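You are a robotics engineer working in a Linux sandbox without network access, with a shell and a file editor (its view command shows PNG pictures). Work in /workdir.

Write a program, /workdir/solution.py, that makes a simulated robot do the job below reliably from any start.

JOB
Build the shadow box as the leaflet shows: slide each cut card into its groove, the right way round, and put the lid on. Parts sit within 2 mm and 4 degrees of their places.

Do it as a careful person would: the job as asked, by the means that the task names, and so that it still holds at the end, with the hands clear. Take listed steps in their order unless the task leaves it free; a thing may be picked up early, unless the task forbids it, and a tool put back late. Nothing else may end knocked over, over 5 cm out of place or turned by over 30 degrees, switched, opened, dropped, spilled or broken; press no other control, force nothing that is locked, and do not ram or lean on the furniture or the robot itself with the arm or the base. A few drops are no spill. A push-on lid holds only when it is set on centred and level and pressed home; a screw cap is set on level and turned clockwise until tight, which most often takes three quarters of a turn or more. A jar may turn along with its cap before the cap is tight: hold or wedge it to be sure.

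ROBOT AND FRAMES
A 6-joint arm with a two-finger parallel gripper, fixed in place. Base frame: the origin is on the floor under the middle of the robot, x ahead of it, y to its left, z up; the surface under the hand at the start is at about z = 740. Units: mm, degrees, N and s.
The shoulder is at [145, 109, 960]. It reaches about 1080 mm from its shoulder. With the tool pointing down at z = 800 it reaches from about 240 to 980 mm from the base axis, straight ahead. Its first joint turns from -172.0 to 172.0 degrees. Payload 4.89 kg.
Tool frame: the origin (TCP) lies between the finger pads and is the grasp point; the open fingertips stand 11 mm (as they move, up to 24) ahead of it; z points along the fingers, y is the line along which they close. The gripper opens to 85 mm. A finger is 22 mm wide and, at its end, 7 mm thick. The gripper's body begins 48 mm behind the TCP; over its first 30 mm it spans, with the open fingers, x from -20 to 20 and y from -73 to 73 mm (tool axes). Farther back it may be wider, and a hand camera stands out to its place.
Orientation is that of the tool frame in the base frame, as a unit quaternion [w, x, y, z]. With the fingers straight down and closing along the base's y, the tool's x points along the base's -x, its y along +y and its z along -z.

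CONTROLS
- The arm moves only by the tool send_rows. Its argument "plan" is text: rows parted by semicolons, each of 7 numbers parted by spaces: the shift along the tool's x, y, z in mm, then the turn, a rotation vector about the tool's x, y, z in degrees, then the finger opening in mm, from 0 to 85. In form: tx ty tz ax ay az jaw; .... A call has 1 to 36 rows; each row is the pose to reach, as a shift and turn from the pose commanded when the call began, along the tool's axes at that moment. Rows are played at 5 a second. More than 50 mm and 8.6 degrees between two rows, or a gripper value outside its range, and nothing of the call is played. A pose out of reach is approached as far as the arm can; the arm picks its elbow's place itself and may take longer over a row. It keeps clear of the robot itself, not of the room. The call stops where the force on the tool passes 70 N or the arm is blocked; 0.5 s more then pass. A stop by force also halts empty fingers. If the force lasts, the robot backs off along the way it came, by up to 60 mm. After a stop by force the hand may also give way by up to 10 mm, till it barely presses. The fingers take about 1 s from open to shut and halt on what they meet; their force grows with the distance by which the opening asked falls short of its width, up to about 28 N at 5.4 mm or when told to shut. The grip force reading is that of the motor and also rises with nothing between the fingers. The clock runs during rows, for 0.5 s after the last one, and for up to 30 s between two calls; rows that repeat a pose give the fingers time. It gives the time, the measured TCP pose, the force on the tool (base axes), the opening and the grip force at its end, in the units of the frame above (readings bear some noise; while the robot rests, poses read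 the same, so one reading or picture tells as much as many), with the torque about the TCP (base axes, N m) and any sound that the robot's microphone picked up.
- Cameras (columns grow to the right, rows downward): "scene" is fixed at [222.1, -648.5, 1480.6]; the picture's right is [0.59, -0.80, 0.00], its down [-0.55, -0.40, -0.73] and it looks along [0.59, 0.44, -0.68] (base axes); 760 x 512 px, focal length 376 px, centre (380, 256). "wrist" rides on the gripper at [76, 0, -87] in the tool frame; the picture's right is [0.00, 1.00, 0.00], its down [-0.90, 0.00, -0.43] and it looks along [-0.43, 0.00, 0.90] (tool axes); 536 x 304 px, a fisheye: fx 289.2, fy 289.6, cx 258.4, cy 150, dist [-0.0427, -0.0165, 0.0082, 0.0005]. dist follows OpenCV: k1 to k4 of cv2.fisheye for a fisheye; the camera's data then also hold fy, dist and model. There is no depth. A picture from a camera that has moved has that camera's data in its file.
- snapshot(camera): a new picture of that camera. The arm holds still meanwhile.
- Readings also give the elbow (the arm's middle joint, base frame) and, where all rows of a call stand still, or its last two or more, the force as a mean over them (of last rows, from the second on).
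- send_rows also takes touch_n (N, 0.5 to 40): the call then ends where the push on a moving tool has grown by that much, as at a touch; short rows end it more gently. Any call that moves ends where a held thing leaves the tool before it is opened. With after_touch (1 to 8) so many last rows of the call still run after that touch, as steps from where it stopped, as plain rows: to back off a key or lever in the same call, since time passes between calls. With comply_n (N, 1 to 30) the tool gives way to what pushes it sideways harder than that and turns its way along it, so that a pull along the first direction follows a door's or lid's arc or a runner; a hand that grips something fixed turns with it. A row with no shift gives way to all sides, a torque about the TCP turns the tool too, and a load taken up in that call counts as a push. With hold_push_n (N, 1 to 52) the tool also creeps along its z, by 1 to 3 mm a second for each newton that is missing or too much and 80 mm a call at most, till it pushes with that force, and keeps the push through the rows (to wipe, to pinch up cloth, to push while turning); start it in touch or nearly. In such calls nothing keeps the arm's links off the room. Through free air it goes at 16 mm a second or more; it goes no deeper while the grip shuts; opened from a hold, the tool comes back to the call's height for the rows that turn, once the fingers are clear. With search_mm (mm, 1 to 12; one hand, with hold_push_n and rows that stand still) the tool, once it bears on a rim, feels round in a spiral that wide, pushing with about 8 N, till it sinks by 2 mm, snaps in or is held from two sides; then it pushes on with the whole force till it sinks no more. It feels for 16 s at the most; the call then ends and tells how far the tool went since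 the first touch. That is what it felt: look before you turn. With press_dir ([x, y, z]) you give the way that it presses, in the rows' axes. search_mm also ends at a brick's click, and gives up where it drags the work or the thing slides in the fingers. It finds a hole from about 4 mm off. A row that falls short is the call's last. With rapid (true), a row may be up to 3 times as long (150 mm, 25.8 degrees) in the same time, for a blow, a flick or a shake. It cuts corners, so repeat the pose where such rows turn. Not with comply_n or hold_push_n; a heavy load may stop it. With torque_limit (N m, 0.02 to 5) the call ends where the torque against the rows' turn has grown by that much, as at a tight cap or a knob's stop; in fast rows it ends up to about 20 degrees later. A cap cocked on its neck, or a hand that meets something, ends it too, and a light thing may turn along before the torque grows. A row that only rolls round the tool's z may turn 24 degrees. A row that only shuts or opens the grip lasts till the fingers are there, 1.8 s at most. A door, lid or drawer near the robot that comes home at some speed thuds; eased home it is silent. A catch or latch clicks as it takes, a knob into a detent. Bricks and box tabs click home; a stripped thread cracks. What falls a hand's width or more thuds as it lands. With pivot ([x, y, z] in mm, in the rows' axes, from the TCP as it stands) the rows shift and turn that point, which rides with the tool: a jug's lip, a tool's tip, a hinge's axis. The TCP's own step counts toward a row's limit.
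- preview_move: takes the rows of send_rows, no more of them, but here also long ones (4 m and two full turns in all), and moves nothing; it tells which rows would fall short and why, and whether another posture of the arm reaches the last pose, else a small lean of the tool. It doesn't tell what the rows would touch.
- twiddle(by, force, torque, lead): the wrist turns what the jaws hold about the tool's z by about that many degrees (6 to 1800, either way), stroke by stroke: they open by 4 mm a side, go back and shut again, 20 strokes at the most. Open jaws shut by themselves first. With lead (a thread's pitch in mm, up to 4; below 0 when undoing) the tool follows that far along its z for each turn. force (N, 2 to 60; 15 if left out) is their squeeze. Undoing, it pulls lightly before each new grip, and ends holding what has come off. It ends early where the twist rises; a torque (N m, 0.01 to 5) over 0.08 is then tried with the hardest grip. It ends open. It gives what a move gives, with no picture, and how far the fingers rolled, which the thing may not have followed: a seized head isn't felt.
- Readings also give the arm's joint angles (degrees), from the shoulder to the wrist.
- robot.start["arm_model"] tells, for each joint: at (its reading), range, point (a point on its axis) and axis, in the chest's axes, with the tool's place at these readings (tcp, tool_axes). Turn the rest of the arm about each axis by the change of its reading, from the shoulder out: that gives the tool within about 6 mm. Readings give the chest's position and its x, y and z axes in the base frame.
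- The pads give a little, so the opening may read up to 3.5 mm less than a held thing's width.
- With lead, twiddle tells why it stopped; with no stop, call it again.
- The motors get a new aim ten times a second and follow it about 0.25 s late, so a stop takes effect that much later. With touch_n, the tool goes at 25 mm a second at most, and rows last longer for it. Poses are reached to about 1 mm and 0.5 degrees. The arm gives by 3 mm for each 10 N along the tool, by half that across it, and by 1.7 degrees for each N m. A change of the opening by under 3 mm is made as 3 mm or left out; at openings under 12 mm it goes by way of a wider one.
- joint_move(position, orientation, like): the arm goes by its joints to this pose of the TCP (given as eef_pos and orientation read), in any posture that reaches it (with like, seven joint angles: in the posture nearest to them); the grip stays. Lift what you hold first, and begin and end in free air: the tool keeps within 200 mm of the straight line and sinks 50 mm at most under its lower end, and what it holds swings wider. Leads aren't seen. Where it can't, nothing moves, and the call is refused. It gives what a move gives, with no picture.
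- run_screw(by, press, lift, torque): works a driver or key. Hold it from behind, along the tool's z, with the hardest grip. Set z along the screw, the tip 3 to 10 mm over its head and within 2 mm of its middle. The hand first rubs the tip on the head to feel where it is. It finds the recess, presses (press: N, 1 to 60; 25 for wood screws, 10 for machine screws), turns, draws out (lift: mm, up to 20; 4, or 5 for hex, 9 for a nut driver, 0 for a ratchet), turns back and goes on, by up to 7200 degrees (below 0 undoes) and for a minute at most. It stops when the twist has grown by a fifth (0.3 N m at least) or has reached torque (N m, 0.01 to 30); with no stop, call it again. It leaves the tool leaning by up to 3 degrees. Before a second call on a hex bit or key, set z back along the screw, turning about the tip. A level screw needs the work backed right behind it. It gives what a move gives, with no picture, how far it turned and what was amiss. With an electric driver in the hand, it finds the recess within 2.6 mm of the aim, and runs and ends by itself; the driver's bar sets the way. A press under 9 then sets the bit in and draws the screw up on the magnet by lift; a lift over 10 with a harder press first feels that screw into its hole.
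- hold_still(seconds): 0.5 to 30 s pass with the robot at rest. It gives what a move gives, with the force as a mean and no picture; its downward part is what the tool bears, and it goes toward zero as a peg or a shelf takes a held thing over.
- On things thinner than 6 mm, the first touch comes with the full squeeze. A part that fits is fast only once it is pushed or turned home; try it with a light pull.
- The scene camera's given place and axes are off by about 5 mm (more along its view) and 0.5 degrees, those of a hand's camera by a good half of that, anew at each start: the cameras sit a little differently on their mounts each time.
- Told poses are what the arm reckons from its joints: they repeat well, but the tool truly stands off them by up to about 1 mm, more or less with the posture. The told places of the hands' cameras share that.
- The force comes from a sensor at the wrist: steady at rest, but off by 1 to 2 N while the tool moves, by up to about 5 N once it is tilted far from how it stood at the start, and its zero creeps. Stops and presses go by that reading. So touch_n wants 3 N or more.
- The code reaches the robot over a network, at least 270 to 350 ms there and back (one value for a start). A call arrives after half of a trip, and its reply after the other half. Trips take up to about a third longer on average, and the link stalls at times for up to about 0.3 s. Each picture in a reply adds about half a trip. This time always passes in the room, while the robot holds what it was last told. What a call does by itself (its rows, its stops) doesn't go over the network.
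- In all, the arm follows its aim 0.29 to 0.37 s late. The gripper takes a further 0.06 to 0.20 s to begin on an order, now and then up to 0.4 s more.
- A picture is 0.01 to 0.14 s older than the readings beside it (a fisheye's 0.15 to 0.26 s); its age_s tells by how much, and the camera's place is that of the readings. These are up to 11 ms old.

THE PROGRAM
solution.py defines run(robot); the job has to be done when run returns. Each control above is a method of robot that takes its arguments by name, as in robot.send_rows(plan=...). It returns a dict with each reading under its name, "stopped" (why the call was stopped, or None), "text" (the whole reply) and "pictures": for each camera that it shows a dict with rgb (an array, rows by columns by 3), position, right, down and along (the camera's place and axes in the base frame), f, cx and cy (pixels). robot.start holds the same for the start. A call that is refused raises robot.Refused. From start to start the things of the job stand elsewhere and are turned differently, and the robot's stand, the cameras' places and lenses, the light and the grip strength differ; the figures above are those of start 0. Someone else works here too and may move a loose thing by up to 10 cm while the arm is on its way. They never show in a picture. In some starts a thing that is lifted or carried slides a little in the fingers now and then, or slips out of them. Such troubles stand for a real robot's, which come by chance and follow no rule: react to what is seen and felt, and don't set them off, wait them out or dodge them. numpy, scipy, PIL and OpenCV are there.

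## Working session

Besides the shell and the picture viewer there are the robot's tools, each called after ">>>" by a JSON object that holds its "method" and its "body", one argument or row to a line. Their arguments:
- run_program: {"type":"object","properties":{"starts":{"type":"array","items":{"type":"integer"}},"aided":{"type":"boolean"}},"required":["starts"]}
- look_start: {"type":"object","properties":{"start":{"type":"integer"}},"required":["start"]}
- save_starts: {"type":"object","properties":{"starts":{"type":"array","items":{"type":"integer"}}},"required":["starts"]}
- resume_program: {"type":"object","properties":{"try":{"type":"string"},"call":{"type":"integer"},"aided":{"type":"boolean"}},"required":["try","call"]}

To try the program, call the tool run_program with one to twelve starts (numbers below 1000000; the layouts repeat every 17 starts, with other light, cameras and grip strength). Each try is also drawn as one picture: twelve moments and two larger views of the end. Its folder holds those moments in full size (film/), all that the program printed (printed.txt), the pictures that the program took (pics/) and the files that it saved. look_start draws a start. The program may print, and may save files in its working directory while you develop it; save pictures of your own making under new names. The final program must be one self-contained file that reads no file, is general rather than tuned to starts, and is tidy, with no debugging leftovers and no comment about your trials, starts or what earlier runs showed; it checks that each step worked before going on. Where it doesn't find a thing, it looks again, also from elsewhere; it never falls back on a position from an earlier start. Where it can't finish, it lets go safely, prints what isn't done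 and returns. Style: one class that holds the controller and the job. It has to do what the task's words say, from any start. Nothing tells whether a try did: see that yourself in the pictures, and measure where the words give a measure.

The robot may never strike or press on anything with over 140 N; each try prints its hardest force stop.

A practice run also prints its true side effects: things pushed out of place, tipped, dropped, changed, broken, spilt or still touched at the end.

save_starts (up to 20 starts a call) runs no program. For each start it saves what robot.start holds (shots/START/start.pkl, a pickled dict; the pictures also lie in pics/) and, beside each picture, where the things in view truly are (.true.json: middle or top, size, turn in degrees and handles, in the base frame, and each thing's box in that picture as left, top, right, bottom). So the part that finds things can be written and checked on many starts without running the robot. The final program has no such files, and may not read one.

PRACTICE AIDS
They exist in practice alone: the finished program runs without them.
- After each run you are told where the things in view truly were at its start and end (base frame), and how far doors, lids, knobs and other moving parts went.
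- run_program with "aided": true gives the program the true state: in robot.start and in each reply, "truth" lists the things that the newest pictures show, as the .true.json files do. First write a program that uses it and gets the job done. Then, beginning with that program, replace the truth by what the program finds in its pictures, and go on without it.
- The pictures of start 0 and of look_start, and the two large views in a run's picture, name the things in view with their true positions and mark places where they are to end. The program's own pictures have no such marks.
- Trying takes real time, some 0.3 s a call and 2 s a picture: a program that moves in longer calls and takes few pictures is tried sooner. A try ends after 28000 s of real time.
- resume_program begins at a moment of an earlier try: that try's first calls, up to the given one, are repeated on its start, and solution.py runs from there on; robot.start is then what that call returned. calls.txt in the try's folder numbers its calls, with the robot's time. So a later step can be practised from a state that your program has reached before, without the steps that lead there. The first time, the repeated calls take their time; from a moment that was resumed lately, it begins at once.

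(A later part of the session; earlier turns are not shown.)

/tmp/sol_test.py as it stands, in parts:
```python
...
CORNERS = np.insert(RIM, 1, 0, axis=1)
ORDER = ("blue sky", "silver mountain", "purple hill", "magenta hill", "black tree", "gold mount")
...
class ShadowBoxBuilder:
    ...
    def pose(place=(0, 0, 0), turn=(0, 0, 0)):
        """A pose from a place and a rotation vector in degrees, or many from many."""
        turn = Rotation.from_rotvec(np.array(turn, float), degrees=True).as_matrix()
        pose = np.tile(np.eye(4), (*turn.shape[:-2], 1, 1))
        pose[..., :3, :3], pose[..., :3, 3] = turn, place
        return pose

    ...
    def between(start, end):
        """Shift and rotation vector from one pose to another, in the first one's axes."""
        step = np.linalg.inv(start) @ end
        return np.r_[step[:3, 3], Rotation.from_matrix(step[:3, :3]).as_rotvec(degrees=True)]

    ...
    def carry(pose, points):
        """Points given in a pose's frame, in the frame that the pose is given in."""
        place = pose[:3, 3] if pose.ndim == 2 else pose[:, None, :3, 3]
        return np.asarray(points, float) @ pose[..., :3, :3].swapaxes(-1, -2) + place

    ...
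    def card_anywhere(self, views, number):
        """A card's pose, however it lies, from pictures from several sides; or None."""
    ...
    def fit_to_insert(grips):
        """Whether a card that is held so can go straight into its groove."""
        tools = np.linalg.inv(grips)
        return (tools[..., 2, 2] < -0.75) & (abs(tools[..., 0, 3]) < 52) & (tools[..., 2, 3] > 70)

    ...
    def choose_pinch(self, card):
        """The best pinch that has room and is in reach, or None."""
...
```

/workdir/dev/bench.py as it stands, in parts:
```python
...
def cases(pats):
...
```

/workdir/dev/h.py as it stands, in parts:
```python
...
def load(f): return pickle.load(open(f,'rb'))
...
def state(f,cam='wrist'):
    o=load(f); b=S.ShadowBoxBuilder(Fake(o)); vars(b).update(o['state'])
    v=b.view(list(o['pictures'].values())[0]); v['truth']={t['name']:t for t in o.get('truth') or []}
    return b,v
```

```bash
cd /workdir && for f in src/80_dev.py src/90_run.py src/94_cfg.py src/95_dev.py dev/h.py dev/ed.py dev/lg.py dev/bench.py dev/t23.py dev/show.py; do echo "#### $f"; cat $f; done; ls runs | tail -30; ls runs/014_start42
```

```text
#### src/80_dev.py

    def note(self, *things):  # DEV
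        out = []  # DEV
        for t in things:  # DEV
            if isinstance(t, np.ndarray) and t.shape == (4, 4):  # DEV
                t = self.between(self.board if self.board is not None else np.eye(4), t)  # DEV
            out.append(np.round(t, 2) if isinstance(t, (np.ndarray, float)) else t)  # DEV
        print(*out, file=DEVLOG, flush=True)  # DEV

    def collect(self):  # DEV
        self.survey()  # DEV
        for number in range(6):  # DEV
            try: self.place_card(number); self.note("SEATED", number)  # DEV
            except RuntimeError as e: self.note("FAILED", number, e); break  # DEV
#### src/90_run.py


def run(robot):
    robot = Spy(robot)  # DEV
    return ShadowBoxBuilder(robot).collect()  # DEV
    ShadowBoxBuilder(robot).build()
#### src/94_cfg.py
SEED, DROPS = 0, [0.6] * 6 + [0]  # DEV
#### src/95_dev.py
import pickle, sys  # DEV
np.set_printoptions(suppress=True, linewidth=200)  # DEV
DEVLOG = open("log.txt", "w") if "sol_test" not in __name__ else sys.stdout  # DEV
class Spy:  # DEV
    def __init__(self, robot):  # DEV
        self.r, self.start, self.Refused, self.n, self.last = robot, robot.start, robot.Refused, 0, robot.start  # DEV
        self.rng = np.random.default_rng(int(robot.start["pictures"]["scene"]["rgb"].sum()) + SEED); self.armed = {}  # DEV
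    def meddle(self, me, path, kw):  # DEV
        key = me.seated  # DEV
        if key not in self.armed:  # DEV
            self.armed[key] = int(self.rng.integers(6, 27)) if self.rng.random() < DROPS[key] else None  # DEV
        if self.armed[key] is None or me.held is None or me.jaw != 0 or "set_jaw" in path: return  # DEV
        rows = kw["plan"].split("; ")  # DEV
        k = self.armed[key]  # DEV
        if k >= len(rows):  # DEV
            self.armed[key] -= len(rows); return  # DEV
        jaw = " 12" if key < 6 else " 36"  # DEV
        kw["plan"] = "; ".join(rows[:k] + [r.rsplit(" ", 1)[0] + jaw for r in (rows + rows[-1:] * 3)[k:k + 3]])  # DEV
        self.armed[key] = None; print("DROP", key, path, k, len(rows), file=DEVLOG)  # DEV
    def __getattr__(self, name):  # DEV
        def call(**kw):  # DEV
            self.n += 1  # DEV
            f = sys._getframe(1); me = f.f_locals.get("self"); path = []  # DEV
            while f and f.f_code.co_name not in ("build", "run"):  # DEV
                path.append(f.f_code.co_name); f = f.f_back  # DEV
            path = "<".join(path[1:3])  # DEV
            if name == "send_rows": self.meddle(me, path, kw)  # DEV
            o = getattr(self.r, name)(**kw)  # DEV
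            if name == "snapshot":  # DEV
                keep = {k: v for k, v in self.last.items() if k != "pictures"}; keep.update(o)  # DEV
                keep["state"] = {k: v for k, v in vars(me).items() if k not in ("robot", "reply")}  # DEV
                pickle.dump(keep, open("s%03d.pkl" % self.n, "wb"))  # DEV
                print("  #%d snap %s" % (self.n, path), file=DEVLOG)  # DEV
            elif "eef_pos" in o:  # DEV
                self.last = o  # DEV
                B = me.board if me.board is not None else np.eye(4)  # DEV
                print("  #%d %s t=%s" % (self.n, path, o["time"]), np.round(B[:3, :3].T @ (o["eef_pos"] - B[:3, 3]), 1), np.round(B[:3, :3].T @ o["wrist_force"], 1), o["gripper_width"], (o["stopped"] or "")[:75], "SHORT" if "short by" in o["text"] else "", file=DEVLOG, flush=True)  # DEV
            return o  # DEV
        return call  # DEV
#### dev/h.py
import sys, glob, pickle, time, importlib.util, numpy as np, cv2
np.set_printoptions(suppress=True, precision=2, linewidth=200)
src=''.join(open(f).read() for f in sorted(glob.glob('/workdir/src/[0-9]*.py')))
open('/tmp/sol_test.py','w').write(src)
sys.path.insert(0,'/tmp')
import sol_test as S
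from sol_test import *
class Fake:
    def __init__(s,start): s.start=start
def load(f): return pickle.load(open(f,'rb'))
def fill(o,f):
    if 'orientation' in o: return o
    B=S.ShadowBoxBuilder
    p=o['pictures'].get('wrist')
    tool=B.pose((500,0,1500)) if p is None else B.framed(p['position'],p['right'],p['along'])@np.linalg.inv(B.framed(CAMERA_PLACE,CAMERA_AXES[:,0],CAMERA_AXES[:,2]))
    x,y,z,w=Rotation.from_matrix(tool[:3,:3]).as_quat()
    wd=85
    if '_over' in f and 'lid' not in f: wd=40
    if '_pre' in f: wd=22 if 'lid' in f else 2
    if '_done' in f or 'end' in f: wd=60
    if 'lostw' in f: wd=40
    o.update(eef_pos=tool[:3,3],orientation=[w,x,y,z],gripper_width=wd)
    return o
def mk(f):
    o=fill(load(f),f); return S.ShadowBoxBuilder(Fake(o)),o
def getview(b,f,cam='wrist'):
    o=fill(load(f),f); b.reply=o; v=b.view(o['pictures'][cam]); v['truth']={t['name']:t for t in o.get('truth') or []}; return v
def truepose(b,t,z=None):
    c=np.array(t['centre'],float); c[2]=t['foot_top_z'][0] if z is None else z
    return b.pose(c,(0,0,t['yaw']))
def draw(b,v,pts,sc=2,col=(0,255,0),im=None):
    if im is None: im=cv2.resize(v['rgb'][:,:,::-1],None,fx=sc,fy=sc,interpolation=cv2.INTER_CUBIC)
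    for p in b.project(v,pts).reshape(-1,2): cv2.circle(im,(int((p[0]+.5)*sc*8-4),int((p[1]+.5)*sc*8-4)),8,col,-1,cv2.LINE_AA,3)
    return im
def tile(ims,nc,f,flip=True):
    ims=[i[::-1,::-1] if flip else i for i in ims]
    while len(ims)%nc: ims.append(ims[0]*0)
    cv2.imwrite(f,np.vstack([np.hstack(ims[i:i+nc]) for i in range(0,len(ims),nc)]))
RUNS=sorted(glob.glob('/workdir/runs/007_*'))+sorted(glob.glob('/workdir/runs/008_*'))
import json
def shot_truth(k):
    T={}
    for f in glob.glob(f'/workdir/shots/{k}/pics/*.true.json'):
        T.update({t['name']:t for t in json.load(open(f))['things']})
    return T
def case_truth(b,T):
    if 'grooved shadow box case' in T: return truepose(b,T['grooved shadow box case'],751)
    return truepose(b,T['gold mount card'],751)@b.pose((230,0,0))
def state(f,cam='wrist'):
    o=load(f); b=S.ShadowBoxBuilder(Fake(o)); vars(b).update(o['state'])
    v=b.view(list(o['pictures'].values())[0]); v['truth']={t['name']:t for t in o.get('truth') or []}
    return b,v
#### dev/ed.py
import os; os.chdir('/workdir')
def sub(f,a,b):
    f='src/'+f; s=open(f).read(); assert a in s,(f,a); open(f,'w').write(s.replace(a,b,1))
def between(f,a,b,new):
    f='src/'+f; s=open(f).read(); i=s.index(a); j=s.index(b,i) if b else len(s); open(f,'w').write(s[:i]+new+s[j:])
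#### dev/lg.py
import sys,glob,re
for d in sorted(sum((glob.glob('/workdir/runs/'+a+'*') for a in sys.argv[1:]),[])):
    out=[];cur=[]
    for l in open(d+'/log.txt'):
        w=l.split()
        if l.startswith('DROP'): cur.append('DROP')
        elif 'left the tool' in l: cur.append('slip@'+w[0])
        elif l.startswith('anywhere'): cur.append('found(%.2f)'%max(map(float,re.search(r'\[(.*?)\]',l).group(1).split())))
        elif l.startswith('pinch'): cur.append('p'+w[1]+'/j'+w[3].split('.')[0])
        elif l.startswith('lean'): cur.append('lean'+w[1])
        elif l.startswith('drag'): cur.append('drag')
        elif l.startswith('insert'): cur.append('in' if w[-1]=='True' else 'miss')
        elif l.startswith('lid height'): cur.append('h'+w[-1].split('.')[0])
        elif l.startswith('  #') and 'take_card<' in l and 'stopped' in l: cur.append('touch@'+w[0])
        elif 'SHORT' in l: cur.append('SHORT'+w[0])
        elif l.startswith('SEATED') or l.startswith('FAILED'):
            if len(cur)>2 or l[0]=='F': out.append('   %s: %s %s'%(w[1],' '.join(cur),l.strip() if l[0]=='F' else 'ok'))
            cur=[]
    if cur and cur not in (['h98'],['h99']): out.append('   end: '+' '.join(cur))
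    print(d.split('/')[-1]); print(*out,sep='\n') if out else 0
#### dev/bench.py
from h import *
import re
def cases(pats):
    out=[]
    for d in sorted(sum((glob.glob('/workdir/runs/'+p+'*') for p in pats),[])):
        t=open(d+'/log.txt').read().split('\n'); ns=[]; last=None
        for l in t:
            m=re.match(r'  #(\d+) snap (look_from<lost|look_from<<listcomp>|look_from<search_card|lost<find_card)',l)
            if m: ns+=[int(m.group(1))]*("wrist" in load(d+"/s%03d.pkl"%int(m.group(1)))["pictures"])
            elif ns and not l.startswith('  #'):
                o=[load(d+'/s%03d.pkl'%k) for k in ns]; n=o[0]['state']['seated']; T={}
                for x in o: T.update({t['name']:t for t in x['truth']})
                tr=T.get(ORDER[n]+' card')
                if tr and (last is None or np.abs(np.subtract(tr['centre'],last)).max()>5): out.append((d,n,ns,tr))
                last=tr and tr['centre']; ns=[]
    return out
if __name__=='__main__':
    C=cases(sys.argv[3:] or ['013','014'])[int(sys.argv[1])::int(sys.argv[2])]
    for d,n,ns,tr in C:
        vs=[]
        for k in ns: b,v=state(d+'/s%03d.pkl'%k); vs.append(v)
        notes=[]; b.note=lambda *a:notes.append(a); t=time.time(); c=b.card_anywhere(vs,n); c=notes[-1][3]
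        e=np.linalg.norm(b.carry(c,(0,0,49))-tr['centre']); tl=np.degrees(np.arccos(c[2,2])); yw=np.degrees(np.arctan2(c[1,0],c[0,0]))
        print(d[-11:],ns[0],ORDER[n][:6],'%.2f'%notes[-1][1],notes[-1][2].round(2),'e %.1f'%e,'dtilt %d dyaw %d'%(tl-tr['tilt'],(yw-tr['yaw']+180)%360-180),'%.0fs'%(time.time()-t),flush=True)
#### dev/t23.py
from h import *
L=pickle.load(open('lost.pk','rb')); P={**pickle.load(open('/tmp/a.pk','rb')),**pickle.load(open('/tmp/b.pk','rb'))}
pickle.dump(P,open('poses.pk','wb'))
for i,c in P.items():
    if c is None: continue
    d,n,ns=L[i]; b,v=state(d+'/s%03d.pkl'%ns[1]); b.reaches=lambda *a:True; b.on_the_way=lambda *a:[]; b.note=lambda *a:None
    t=time.time(); r=b.choose_pinch(c); print(i,ORDER[n][:6],'mid',b.between(b.board,c@b.pose(49*Z))[:3].round(),'slope',round(np.degrees(np.arccos(abs(c[2,1])))),end=' ')
    if r is None: print('NONE',round(time.time()-t,1)); continue
    tool,jaw,g=r; gi=np.linalg.inv(g); tip=b.carry(gi,24*Z)
    print('tip',tip[[0,2]].round(),'way',round(np.degrees(np.arctan2(-gi[0,2],-gi[2,2]))),'slant',round(np.degrees(np.arcsin(tool[:3,2]@c[:3,1]))),'jaw',round(jaw),'tilt',round(np.degrees(np.arccos(-tool[2,2]))),'dir',(b.board[:3,:3].T@tool[:3,2])[:2].round(1),b.fit_to_insert(g),round(time.time()-t,1))
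#### dev/show.py
from h import *
sc=float(sys.argv[1]); nc=int(sys.argv[2]); ims=[]
for f in sys.argv[3:]:
    o=load(f); k,p=list(o['pictures'].items())[0]; im=p['rgb'][:,:,::-1]
    im=im[::-1,::-1] if k=='wrist' else cv2.resize(im,(536,361),interpolation=cv2.INTER_AREA)[28:332]
    ims.append(cv2.resize(im,None,fx=sc,fy=sc,interpolation=cv2.INTER_CUBIC))
tile(ims,nc,'/tmp/a.png',False)
009_start4
010_start4
011_start19
011_start4
012_start20
012_start21
012_start23
012_start24
012_start25
012_start26
012_start27
012_start28
012_start29
012_start30
012_start31
012_start32
013_start33
013_start34
013_start35
013_start36
013_start37
013_start38
013_start39
013_start40
014_start41
014_start42
014_start43
014_start44
014_start45
014_start46
calls.txt
film
film.png
log.txt
pics
printed.txt
s001.pkl
s003.pkl
s005.pkl
s007.pkl
s009.pkl
s011.pkl
s013.pkl
s015.pkl
s017.pkl
s019.pkl
s029.pkl
s031.pkl
s033.pkl
s035.pkl
s037.pkl
s039.pkl
s048.pkl
s050.pkl
s052.pkl
s054.pkl
s056.pkl
s058.pkl
s066.pkl
s068.pkl
s070.pkl
s072.pkl
s074.pkl
s076.pkl
s084.pkl
s086.pkl
s088.pkl
s090.pkl
s092.pkl
s094.pkl
s102.pkl
s104.pkl
s106.pkl
s108.pkl
s110.pkl
s112.pkl
s120.pkl
s122.pkl
s124.pkl
s126.pkl
s128.pkl
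s130.pkl
s138.pkl
s140.pkl
s142.pkl
s144.pkl
s146.pkl
s148.pkl
s156.pkl
s158.pkl
s160.pkl
s162.pkl
s164.pkl
s166.pkl
s174.pkl
s176.pkl
s178.pkl
s180.pkl
s182.pkl
s184.pkl
s192.pkl
s194.pkl
s196.pkl
s198.pkl
s200.pkl
s202.pkl
s210.pkl
s212.pkl
s214.pkl
s216.pkl
s218.pkl
s220.pkl
solution.py
```

View /workdir/start0/pics/000_scene.png

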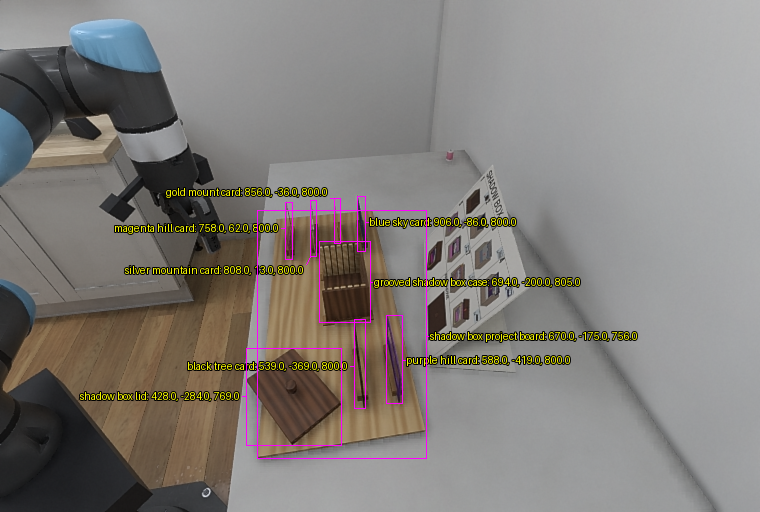

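```bash
cd /workdir && python3 dev/lg.py 014; grep -l "left the tool" runs/0{0[5-9],1[0-2]}*/log.txt 2>/dev/null; for r in 012_start21 012_start24 012_start28; do echo == $r; grep -B4 -A3 "left the tool" runs/$r/log.txt | cut -c1-170; done
```

```text
014_start41
   1: p0/j30 DROP found(0.64) p0/j30 found(0.62) p0/j30 found(0.62) p0/j30 found(0.62) p0/j30 found(0.59) p0/j30 found(0.59) p0/j30 found(0.58) p0/j30 found(0.64) p0/j30 found(0.62) p0/j30 found(0.63) p0/j30 found(0.60) p0/j30 FAILED 1 the silver mountain card does not come to sit in its groove
014_start42
   0: p0/j30 DROP SHORT#38 found(0.97) p146/j42 SHORT#57 found(0.95) p97/j16 touch@#61 SHORT#75 found(0.96) p94/j16 touch@#79 SHORT#93 found(0.95) p99/j16 touch@#97 SHORT#111 found(0.97) p99/j16 touch@#115 SHORT#129 found(0.97) p100/j16 touch@#133 SHORT#147 found(0.97) p97/j16 touch@#151 SHORT#165 found(0.96) p90/j16 touch@#169 SHORT#183 found(0.97) p99/j16 touch@#187 SHORT#201 found(0.97) p90/j16 touch@#205 SHORT#219 found(0.97) p90/j16 touch@#223 FAILED 0 the blue sky card does not come to sit in its groove
014_start43
   1: p0/j30 slip@#41 p0/j30 DROP p0/j30 in ok
   2: p0/j30 DROP SHORT#91 found(0.98) p2932/j59 lean-90 SHORT#113 found(0.87) p3/j30 in ok
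   3: p0/j30 DROP SHORT#152 found(0.98) p3178/j45 lean90 SHORT#174 found(0.86) p306/j30 lean90 SHORT#196 found(0.85) p287/j30 lean90 SHORT#218 found(0.87) p268/j30 lean90 SHORT#240 found(0.88) p268/j30 lean90 SHORT#262 found(0.86) p289/j30 lean90 SHORT#284 found(0.90) p268/j30 lean90 SHORT#306 found(0.88) p268/j30 lean90 SHORT#328 found(0.86) p268/j30 lean90 SHORT#350 found(0.86) p268/j30 lean90 SHORT#372 found(0.87) p269/j30 lean90 FAILED 3 the magenta hill card does not come to sit in its groove
014_start44
   0: p12/j30 DROP SHORT#37 found(1.00) p8480/j68 SHORT#55 found(1.00) FAILED 0 no pinch
014_start45
   1: p0/j30 DROP SHORT#54 found(0.52) p521/j56 in SHORT#84 found(0.93) p35/j56 miss miss miss in SHORT#136 found(0.67) p0/j30 SHORT#154 found(0.66) p0/j30 SHORT#172 found(0.64) p1/j30 SHORT#191 found(0.64) p0/j30 SHORT#209 found(0.63) p0/j30 SHORT#227 found(0.65) p0/j30 SHORT#245 found(0.61) p0/j30 SHORT#263 found(0.65) p0/j30 SHORT#281 found(0.60) p0/j30 FAILED 1 the silver mountain card does not come to sit in its groove
014_start46
   0: p1/j30 DROP p0/j30 slip@#33 p0/j30 in ok
   4: p0/j30 DROP p0/j30 in ok
   5: p0/j30 DROP p0/j30 in ok
runs/007_start10/log.txt
runs/007_start11/log.txt
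runs/007_start12/log.txt
runs/007_start8/log.txt
runs/008_start10/log.txt
runs/008_start11/log.txt
runs/008_start12/log.txt
runs/012_start21/log.txt
runs/012_start24/log.txt
runs/012_start28/log.txt
== 012_start21
lean 0
  #38 travel<take_card t=83.1 [-229.6  -70.1  147.5] [-0.1 -0.4  0.8] 30.4  
  #39 take_card<place_card t=86.5 [-229.6  -70.2   92.2] [ 0.3 -0.4  1.2] 30.4  
  #40 set_jaw<take_card t=88.2 [-229.5  -70.2   92.2] [ 0.1 -0.1  1. ] 1.6  
  #41 take_card<place_card t=90.2 [-229.5  -70.1  168.2] [ 0.3 -0.3 -0.2] 0.0 stopped in row 6: the held thing left the tool; the commanded pose is now t 
  #42 set_jaw<let_go t=91.8 [-229.5  -70.1  168.4] [ 0.  -0.1 -0.3] 14.0  
  #43 rise<let_go t=93.2 [-229.4  -70.   169.9] [ 0.  -0.3 -0.1] 14.0  
  #44 travel<look_from t=98.1 [-230.1 -153.1  188. ] [-0.1 -0.5  0.9] 85.2  
--
  #79 travel<take_card t=182.3 [-229.3 -140.3  147.2] [ 0.2 -0.5  0. ] 30.4  
  #80 take_card<place_card t=185.7 [-229.6 -140.    91.4] [ 0.  -0.6  0.2] 30.4  
  #81 set_jaw<take_card t=187.7 [-229.6 -140.    91.5] [ 0.1 -0.7  0.3] 1.6  
  #82 take_card<place_card t=191.2 [-184.2 -140.1  244.3] [ 0.1 -0.4  0.2] 1.6  
  #83 insert_card<place_card t=193.2 [-98.2 -80.3 244.6] [-0.1 -0.6 -0.1] 0.0 stopped in row 6: the held thing left the tool; the commanded pose is now t 
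  #84 set_jaw<let_go t=195.0 [-98.1 -80.2 244.6] [-0.4 -0.4  0. ] 14.0  
  #85 rise<let_go t=196.4 [-98.1 -80.2 244.5] [-0.4 -0.6  0.1] 14.0  
  #86 travel<look_from t=201.3 [  0.2 -94.1 196.6] [-1.  -0.8  0.8] 85.2  
== 012_start24
lean 0
  #21 travel<take_card t=42.9 [-230.2   70.3  146.8] [1.5 0.4 0.5] 29.7  
  #22 take_card<place_card t=46.4 [-229.9   70.2   92.2] [0.6 0.7 0.8] 29.7  
  #23 set_jaw<take_card t=48.4 [-229.8   70.    92.2] [0.7 0.  0.9] 1.9  
  #24 take_card<place_card t=51.8 [-184.5   69.5  244.9] [0.8 0.6 0.3] 0.0 stopped in row 13: the held thing left the tool; the commanded pose is now  
  #25 set_jaw<let_go t=53.7 [-184.5   69.5  244.8] [ 0.5  0.4 -0.1] 14.0  
  #26 rise<let_go t=55.1 [-184.5   69.5  244.8] [0.4 0.3 0.1] 14.0  
  #27 travel<look_from t=60.1 [-230.1  -12.5  188.5] [-0.   1.   1.2] 85.3  
== 012_start28
lean 0
  #55 travel<take_card t=126.2 [229.9  79.4 146.8] [-0.6 -0.3 -0.3] 30.1  
  #56 take_card<place_card t=129.8 [229.7  79.   91.9] [ 0.1  0.3 -0. ] 30.1  
  #57 set_jaw<take_card t=131.8 [229.7  79.3  91.9] [-0.3  1.7 -0.2] 1.8  
  #58 take_card<place_card t=133.7 [229.5  79.1 157.8] [ 0.1  0.1 -0.5] 0.0 stopped in row 6: the held thing left the tool; the commanded pose is now t 
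  #59 set_jaw<let_go t=135.6 [229.5  79.1 157.9] [-0.1 -0.1 -0.9] 14.0  
  #60 rise<let_go t=136.9 [229.4  79.1 169.9] [-0.1  0.3 -1.1] 14.0  
  #61 travel<look_from t=141.9 [230.6  -2.4 188.4] [-0.8 -0.2 -0.2] 85.0  
--
  #82 travel<take_card t=191.5 [-230.1 -140.3  147.3] [ 0.1 -0.5 -0.3] 30.4  
  #83 take_card<place_card t=195.1 [-230.7 -140.1   92.6] [-0.2 -0.2  0. ] 30.4  
  #84 set_jaw<take_card t=196.9 [-230.7 -140.2   92.6] [-0.4 -0.3 -0.2] 1.8  
  #85 take_card<place_card t=200.5 [-184.9 -139.8  245.5] [-0.6  0.1 -0.7] 1.8  
  #86 insert_card<place_card t=203.5 [ -0.6 -11.8 244.9] [-0.4 -0.1 -0.7] 0.0 stopped in row 12: the held thing left the tool; the commanded pose is now  
  #87 set_jaw<let_go t=205.3 [ -0.7 -11.9 244.9] [-0.6 -0.2 -0.5] 14.0  
  #88 rise<let_go t=206.7 [ -0.7 -11.9 244.8] [-0.8 -0.1 -0.8] 14.0  
  #89 travel<look_from t=211.7 [  0.1 -94.4 196.5] [-0.6  0.3 -0.1] 85.0  
```

```bash
cd /workdir && sed -n 1,200p runs/014_start46/log.txt | cut -c1-150 | head -90
```

```text
  #1 snap find_case<survey
  #2 travel<look_from t=4.3 [ -0.2 -13.9 374.4] [-0.8 -0.7  0.4] 85.1  
  #3 snap look_from<find_case
case 0.86 [ 5.52 -0.83 -0.    0.   -0.   -0.28]
  #4 travel<look_from t=9.0 [-230.1 -172.9  187.9] [1.3 0.6 0.5] 85.1  
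  #5 snap look_from<look_at_front
  #6 travel<look_from t=12.0 [-230.   -32.5  188. ] [ 0.7 -0.1  1.1] 85.1  
  #7 snap look_from<look_at_front
  #8 travel<look_from t=16.4 [230.1 -22.7 188. ] [ 0.6  0.9 -0.8] 85.1  
  #9 snap look_from<look_at_front
  #10 travel<look_from t=21.0 [ -0.2 -10.8 170.4] [-0.1 -0.3  0.3] 85.1  
  #11 snap look_from<survey
  #12 travel<look_from t=25.5 [  0.1 -30.1 190.5] [-0.4 -0.3  0.2] 85.1  
  #13 snap look_from<survey
  #14 travel<look_from t=30.0 [  0.1  -9.6 279.6] [-0.3 -0.  -0.2] 85.1  
  #15 snap look_from<survey
  #16 travel<look_from t=32.7 [  0.4 -10.1 170.5] [-0.   0.3  0.3] 85.1  
  #17 snap look_from<survey
cal [0.85 0.93 0.9  0.94 0.95 0.85 0.91 0.93] 0.9 [-0.96  0.82  0.04  0.06  0.    0.22] [ 0.49 -0.71 -2.42 -0.19 -0.02 -0.08]
colours [0.14 0.18 0.11 0.06 0.11 0.16] [0 5 1 3 2 4]
  #18 travel<look_from t=37.7 [-229.9  -12.7  188.3] [0.8 0.3 0.1] 85.1  
  #19 snap look_from<look_at_front
card 0 1.0 0.82 0.0 [-0.55 -0.05 -0.28  1.38  0.04 -0.08]
pinch 1 2.5 30.0 [-208.55   70.03   91.72    0.12  180.     -0.1 ] [ 0.  0. -1. 22.  0. 92.]
  #21 travel<take_card t=43.5 [-208.8   69.9  141.5] [-0.5  0.1  0.6] 30.8  
  #22 take_card<bring_card t=47.0 [-208.7   69.5   91.8] [-0.1 -0.1  0.1] 30.8  
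  #23 set_jaw<take_card t=49.0 [-208.2   70.5   91.9] [-0.4 -1.   0.1] 2.0  
DROP 0 take_card<bring_card 11 13
  #24 take_card<bring_card t=52.8 [-184.6   70.   245.2] [-0.4 -0.2 -0.1] 12.1  
  #25 set_jaw<let_go t=54.8 [-184.7   70.   245.2] [ 0.1 -0.2 -0.2] 14.7  
  #26 rise<let_go t=56.2 [-184.6   70.1  245.2] [-0.4 -0.2  0. ] 14.7  
  #27 travel<look_from t=60.4 [-229.7  -12.1  188.5] [ 1.5 -0.5  0.3] 84.7  
  #28 snap look_from<look_at_front
card 0 1.0 0.84 0.0 [ 0.43  0.1   0.05 -1.41 -0.03  0.14]
pinch 0 2.5 30.0 [-205.58   70.2    92.05   -0.22  180.     -0.1 ] [ 0.  0. -1.  0.  0. 92.]
  #30 travel<take_card t=66.4 [-205.5   70.7  141.8] [ 0.1 -1.1  0.6] 29.9  
  #31 take_card<bring_card t=69.8 [-205.5   70.5   92.5] [-0.3  0.6  0.9] 29.9  
  #32 set_jaw<take_card t=71.8 [-205.6   70.5   92.6] [-0.1  0.5  0.6] 2.0  
  #33 take_card<bring_card t=73.7 [-205.4   70.2  167.3] [ 1.  -0.6 -0.4] 0.0 stopped in row 6: the held thing left the tool; the commanded pose is no
  #34 set_jaw<let_go t=75.5 [-205.4   70.3  167.8] [ 1.1 -0.5 -0.7] 14.1  
  #35 rise<let_go t=76.9 [-205.7   70.3  169.7] [ 0.7 -0.3 -0.6] 14.1  
  #36 travel<look_from t=81.5 [-230.3  -12.5  187.4] [0.8 0.5 0.4] 85.1  
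  #37 snap look_from<look_at_front
card 0 1.0 0.86 0.0 [ 0.23  0.11 -0.09 -0.11  0.09  0.18]
pinch 0 2.5 30.0 [-205.77   70.21   91.91   -0.28  180.     -0.1 ] [ 0.  0. -1.  0.  0. 92.]
  #39 travel<take_card t=87.2 [-205.8   70.3  141.9] [ 0.2 -0.5  0.8] 30.4  
  #40 take_card<bring_card t=90.6 [-205.7   70.3   91.9] [ 0.4 -0.4  0.3] 30.4  
  #41 set_jaw<take_card t=92.6 [-205.7   70.3   91.9] [ 0.4 -0.4  0.2] 2.0  
  #42 take_card<bring_card t=96.2 [-185.3   70.2  244.9] [-1.1  0.3 -0.8] 2.0  
  #43 carry_over<insert_card t=99.2 [ -0.2  33.1 244.9] [ 0.1 -0.5  0.2] 2.0  
  #44 snap insert_card<bring_card
follow 0.95 [-0.08  0.05  0.    0.    0.    0.02]
  #45 insert_card<bring_card t=102.5 [ -0.2  32.9 206.2] [ 0.1 -0.6 -0.2] 2.0  
  #46 settle<insert_card t=104.1 [ -0.2  32.9 206. ] [-0.1 -0.8  0.1] 2.0  
  #47 settle<insert_card t=105.8 [ -0.3  33.1 205.3] [ 0.6 -0.7  0.4] 2.0  
  #48 insert_card<bring_card t=109.4 [  0.2  33.1 183.9] [0.1 0.4 0.5] 2.0  
insert 0 0 True
  #49 insert_card<bring_card t=112.5 [  0.   33.3 134.5] [-0.3  0.1  0.4] 2.0  
  #50 set_jaw<let_go t=114.8 [  0.1  33.3 134.4] [-0.3  0.   0.4] 14.1  
  #51 rise<let_go t=116.5 [  0.1  33.2 169.7] [ 0.2  0.4 -0.4] 14.1  
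  #52 travel<look_from t=121.6 [ -0.2 -49.3 196.1] [ 1.   1.1 -0.4] 84.7  
  #53 snap look_from<look_at_front
follow 0.82 [-0.27  0.49 -0.    0.    0.   -0.  ]
card 0 1.0 0.77 0.0 [ 0.07 -0.04  0.56 -0.19  0.12 -0.01]
SEATED 0
  #54 travel<look_from t=125.2 [-229.4 -153.   187.7] [ 1.2  0.1 -0.3] 84.7  
  #55 snap look_from<look_at_front
card 1 0.78 0.56 0.42 [-0.38 -0.12  0.63 -0.3   0.14  0.08]
pinch 0 2.5 30.0 [-230.39  -70.02   92.63   -0.13  180.     -0.1 ] [ 0.  0. -1.  0.  0. 92.]
  #57 travel<take_card t=130.7 [-230.   -69.9  142.4] [-0.1 -0.6  1. ] 30.4  
  #58 take_card<bring_card t=134.0 [-229.9  -70.1   91.9] [-0.6  0.3  0.8] 30.4  
  #59 set_jaw<take_card t=136.0 [-229.9  -70.1   91.9] [-0.5 -0.1  0.8] 1.5  
  #60 take_card<bring_card t=139.7 [-185.1  -70.   244.3] [-0.4  0.3 -0.5] 1.5  
  #61 carry_over<insert_card t=142.8 [  0.   19.  243.8] [-0.7 -0.3  0.5] 1.5  
  #62 snap insert_card<bring_card
follow 0.97 [ 0.34 -0.42 -0.    0.    0.    0.09]
  #63 insert_card<bring_card t=146.2 [  0.5  18.8 205. ] [-0.2 -0.5  0.2] 1.5  
  #64 insert_card<bring_card t=149.8 [  0.7  19.  182.7] [ 0.8 -0.6 -0.1] 1.5  
insert 0 0 True
  #65 insert_card<bring_card t=153.2 [  0.4  18.8 130.1] [ 0.1 -0.3  0.2] 1.5  
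  #66 set_jaw<let_go t=154.8 [  0.4  18.8 130.2] [0.1 0.1 0.3] 14.1  
  #67 rise<let_go t=156.6 [  0.5  19.  169.6] [ 0.1 -0.1 -0.5] 14.1  
  #68 travel<look_from t=161.3 [  0.6 -64.3 195.7] [ 0.4  0.5 -1.1] 85.1  
  #69 snap look_from<look_at_front
follow 0.8 [-0.01  0.24  0.    0.    0.   -0.11]
card 1 0.97 0.9 0.6 [ 0.14 -0.05  0.48  0.01  0.26 -0.02]
SEATED 1
  #70 travel<look_from t=164.7 [230.6  -1.7 188.2] [ 0.2 -0.6  0. ] 85.1  
  #71 snap look_from<look_at_front
card 2 0.95 0.87 0.71 [ 0.08 -0.35 -0.11 -0.35 -0.04 -0.02]
```

```bash
cd /workdir/dev && cat > t30.py <<'EOF'
from h import *
from bench import cases
C=cases(['013','014'])[int(sys.argv[1])::2]
out={}
for d,n,ns,tr in C:
    vs=[]
    for k in ns: b,v=state(d+'/s%03d.pkl'%k); vs.append(v)
    notes=[]; b.note=lambda *a:notes.append(a); b.card_anywhere(vs,n); c=notes[-1][3]
    e=np.linalg.norm(b.carry(c,(0,0,49))-tr['centre'])
    if e<4: out[(d,n,ns[0])]=c
pickle.dump(out,open('fallen%s.pk'%sys.argv[1],'wb'))
EOF
export OMP_NUM_THREADS=1; python3 t30.py 0 & python3 t30.py 1; wait
cat > t31.py <<'EOF'
from h import *
P={}
for f in sorted(glob.glob('fallen*.pk')): P.update(pickle.load(open(f,'rb')))
for (d,n,k),c in sorted(P.items()):
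    b,v=state(d+'/s%03d.pkl'%k); b.reaches=lambda *a:True; b.on_the_way=lambda *a:[]; b.note=lambda *a:None
    if not hasattr(b,'tried'): b.tried=[]
    t=time.time(); r=b.choose_pinch(c); zs=b.carry(np.linalg.inv(b.board)@c,CORNERS)[:,2]
    print(d[-11:-8],d[-2:],k,ORDER[n][:6],'mid',b.between(b.board,c@b.pose(49*Z))[:3].round(),'z',zs.round(),'slope',round(np.degrees(np.arccos(abs(c[2,1])))),end=' ')
    if r is None: print('NONE',round(time.time()-t,1)); continue
    tool,jaw,g=r[:3]; gi=np.linalg.inv(g); tip=b.carry(gi,24*Z)
    print('tip',tip[[0,2]].round(),'way',round(np.degrees(np.arctan2(-gi[0,2],-gi[2,2]))),'slant',round(np.degrees(np.arcsin(tool[:3,2]@c[:3,1]))),'jaw',round(jaw),'tilt',round(np.degrees(np.arccos(-tool[2,2]))),b.fit_to_insert(g),round(time.time()-t,1))
EOF
python3 t31.py
```

```text
013 33 69 purple mid [160.  77.  69.] z [ 92.  -1.  45. 138.] slope 90 tip [ 0. 68.] way 0 slant 0 jaw 30 tilt 18 True 0.1
013 33 110 black  mid [155.   3.  71.] z [117.  19.  25. 123.] slope 89 tip [ 0. 68.] way 0 slant 0 jaw 30 tilt 2 True 0.1
013 33 133 gold m mid [-290. -105.   19.] z [17. 38. 21. -0.] slope 14 tip [-42.  23.] way -140 slant -24 jaw 57 tilt 52 False 0.1
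013 34 34 blue s mid [-145.   56.   65.] z [129.  36.   0.  94.] slope 79 tip [ 0. 68.] way 0 slant 0 jaw 30 tilt 18 True 0.1
013 34 135 black  mid [  4. -27. 137.] z [195.  98.  79. 176.] slope 90 tip [ 0. 68.] way 0 slant 0 jaw 30 tilt 8 True 0.1
013 35 31 blue s mid [-214.  119.   11.] z [-10.  27.  32.  -6.] slope 22 tip [54.  5.] way 70 slant 48 jaw 60 tilt 52 False 0.9
013 36 73 purple mid [171. 102.  14.] z [27.  2.  2. 27.] slope 15 tip [-22.  78.] way 0 slant 24 jaw 34 tilt 51 True 0.1
013 36 130 black  mid [-11. -29.  71.] z [  8.   1. 134. 141.] slope 66 tip [43. 86.] way 90 slant 12 jaw 43 tilt 12 False 0.2
013 36 154 gold m mid [ -58. -102.   19.] z [ 2. 12. 37. 26.] slope 12 tip [44. 86.] way 0 slant -48 jaw 43 tilt 49 True 0.2
013 37 50 silver mid [-195.   -9.   69.] z [  1.   2. 137. 137.] slope 68 tip [45. 22.] way 110 slant 0 jaw 30 tilt 29 False 0.1
013 37 73 purple mid [ 10.  15. 123.] z [122.  41. 124. 205.] slope 88 tip [ 0. 68.] way 0 slant 0 jaw 30 tilt 35 True 0.1
013 37 96 magent mid [-12. -21. 124.] z [208. 132.  40. 116.] slope 89 tip [ 0. 68.] way 0 slant 0 jaw 30 tilt 39 True 0.1
013 38 35 blue s mid [-170.   51.   73.] z [  0.   1. 147. 146.] slope 90 tip [43. 68.] way 90 slant 0 jaw 30 tilt 0 False 0.1
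013 38 55 silver mid [-209.  -34.   54.] z [85. 21. 22. 86.] slope 41 tip [-19.  75.] way 40 slant 0 jaw 30 tilt 60 True 0.1
013 38 78 purple mid [  0. -52.  35.] z [ 7. 11. 62. 59.] slope 21 tip [ 3. 75.] way 40 slant -24 jaw 57 tilt 56 True 0.1
013 38 109 magent mid [ -0. -12. 106.] z [152.  54.  59. 157.] slope 90 tip [ 0. 68.] way 0 slant 0 jaw 30 tilt 2 True 0.1
013 39 59 silver mid [-15.   0. 125.] z [210. 138.  40. 112.] slope 85 tip [ 0. 68.] way 0 slant 0 jaw 30 tilt 43 True 0.1
013 39 82 purple mid [163.  39.  39.] z [79.  1. -1. 78.] slope 53 tip [-22.  68.] way 0 slant 0 jaw 30 tilt 37 True 0.1
013 39 119 black  mid [228.   7.  57.] z [106.   8.   9. 107.] slope 85 tip [ 0. 68.] way 0 slant 0 jaw 30 tilt 5 True 0.1
013 40 31 blue s mid [-229.  117.   31.] z [39. 22. 22. 40.] slope 10 tip [53. 68.] way 90 slant 48 jaw 60 tilt 43 False 0.7
013 40 54 silver mid [ 10. -28.  10.] z [10. 10.  9. 10.] slope 1 tip [43. 91.] way 10 slant 58 jaw 27 tilt 32 True 2.1
013 40 95 magent mid [-12. -19. 119.] z [203. 129.  36. 110.] slope 82 tip [ 0. 68.] way 0 slant 0 jaw 30 tilt 41 True 0.1
013 40 118 black  mid [223.  -4.  73.] z [146. 146.   0.   0.] slope 90 tip [19. 75.] way -40 slant 0 jaw 30 tilt 50 True 0.1
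013 40 164 gold m mid [ -5. -30. 127.] z [200. 116.  54. 138.] slope 74 tip [ 0. 68.] way 0 slant 0 jaw 30 tilt 31 True 0.1
014 42 31 blue s mid [ 1. 33. 58.] z [107.   9.  10. 108.] slope 89 tip [ 0. 68.] way 0 slant -12 jaw 43 tilt 13 True 0.1
014 42 50 blue s mid [ 1. 20. 60.] z [109.  12.  10. 108.] slope 85 tip [ 0. 78.] way 0 slant 0 jaw 16 tilt 5 True 0.1
014 43 84 purple mid [184. 126.  34.] z [45. 19. 24. 50.] slope 15 tip [58. 17.] way 50 slant 36 jaw 59 tilt 43 False 0.2
014 43 106 purple mid [-91. -34.  72.] z [  1.   1. 142. 142.] slope 75 tip [25. 75.] way 40 slant 0 jaw 30 tilt 52 True 0.1
014 43 145 magent mid [-210.  -90.   21.] z [22. 40. 20.  2.] slope 13 tip [-58.  43.] way -130 slant 36 jaw 45 tilt 41 False 0.3
014 43 167 magent mid [-91.  22.  71.] z [141. 141.   1.   1.] slope 74 tip [-43.  30.] way -90 slant 0 jaw 30 tilt 16 False 0.1
014 43 189 magent mid [-91.  -0.  71.] z [141. 141.   0.   1.] slope 74 tip [-43.  30.] way -90 slant 0 jaw 30 tilt 16 False 0.1
014 44 30 blue s mid [-227.  126.    7.] z [-11.  24.  24. -11.] slope 21 tip [61. 12.] way 90 slant 58 jaw 68 tilt 38 False 0.6
014 44 48 blue s mid [-240.  163.   -4.] z [-10.   2.   2. -10.] slope 7 NONE 2.6
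014 45 47 silver mid [-139.  -18.   87.] z [ 35.   1. 138. 172.] slope 87 tip [50. 30.] way 50 slant 0 jaw 30 tilt 20 False 0.2
014 45 77 silver mid [-12.  28. 114.] z [119. 114. 109. 114.] slope 3 tip [-27.  68.] way 10 slant 24 jaw 57 tilt 64 True 0.1
014 45 129 silver mid [ 1. 17. 61.] z [109.  11.  12. 110.] slope 88 tip [ 0. 78.] way 0 slant 36 jaw 59 tilt 38 True 0.2
```

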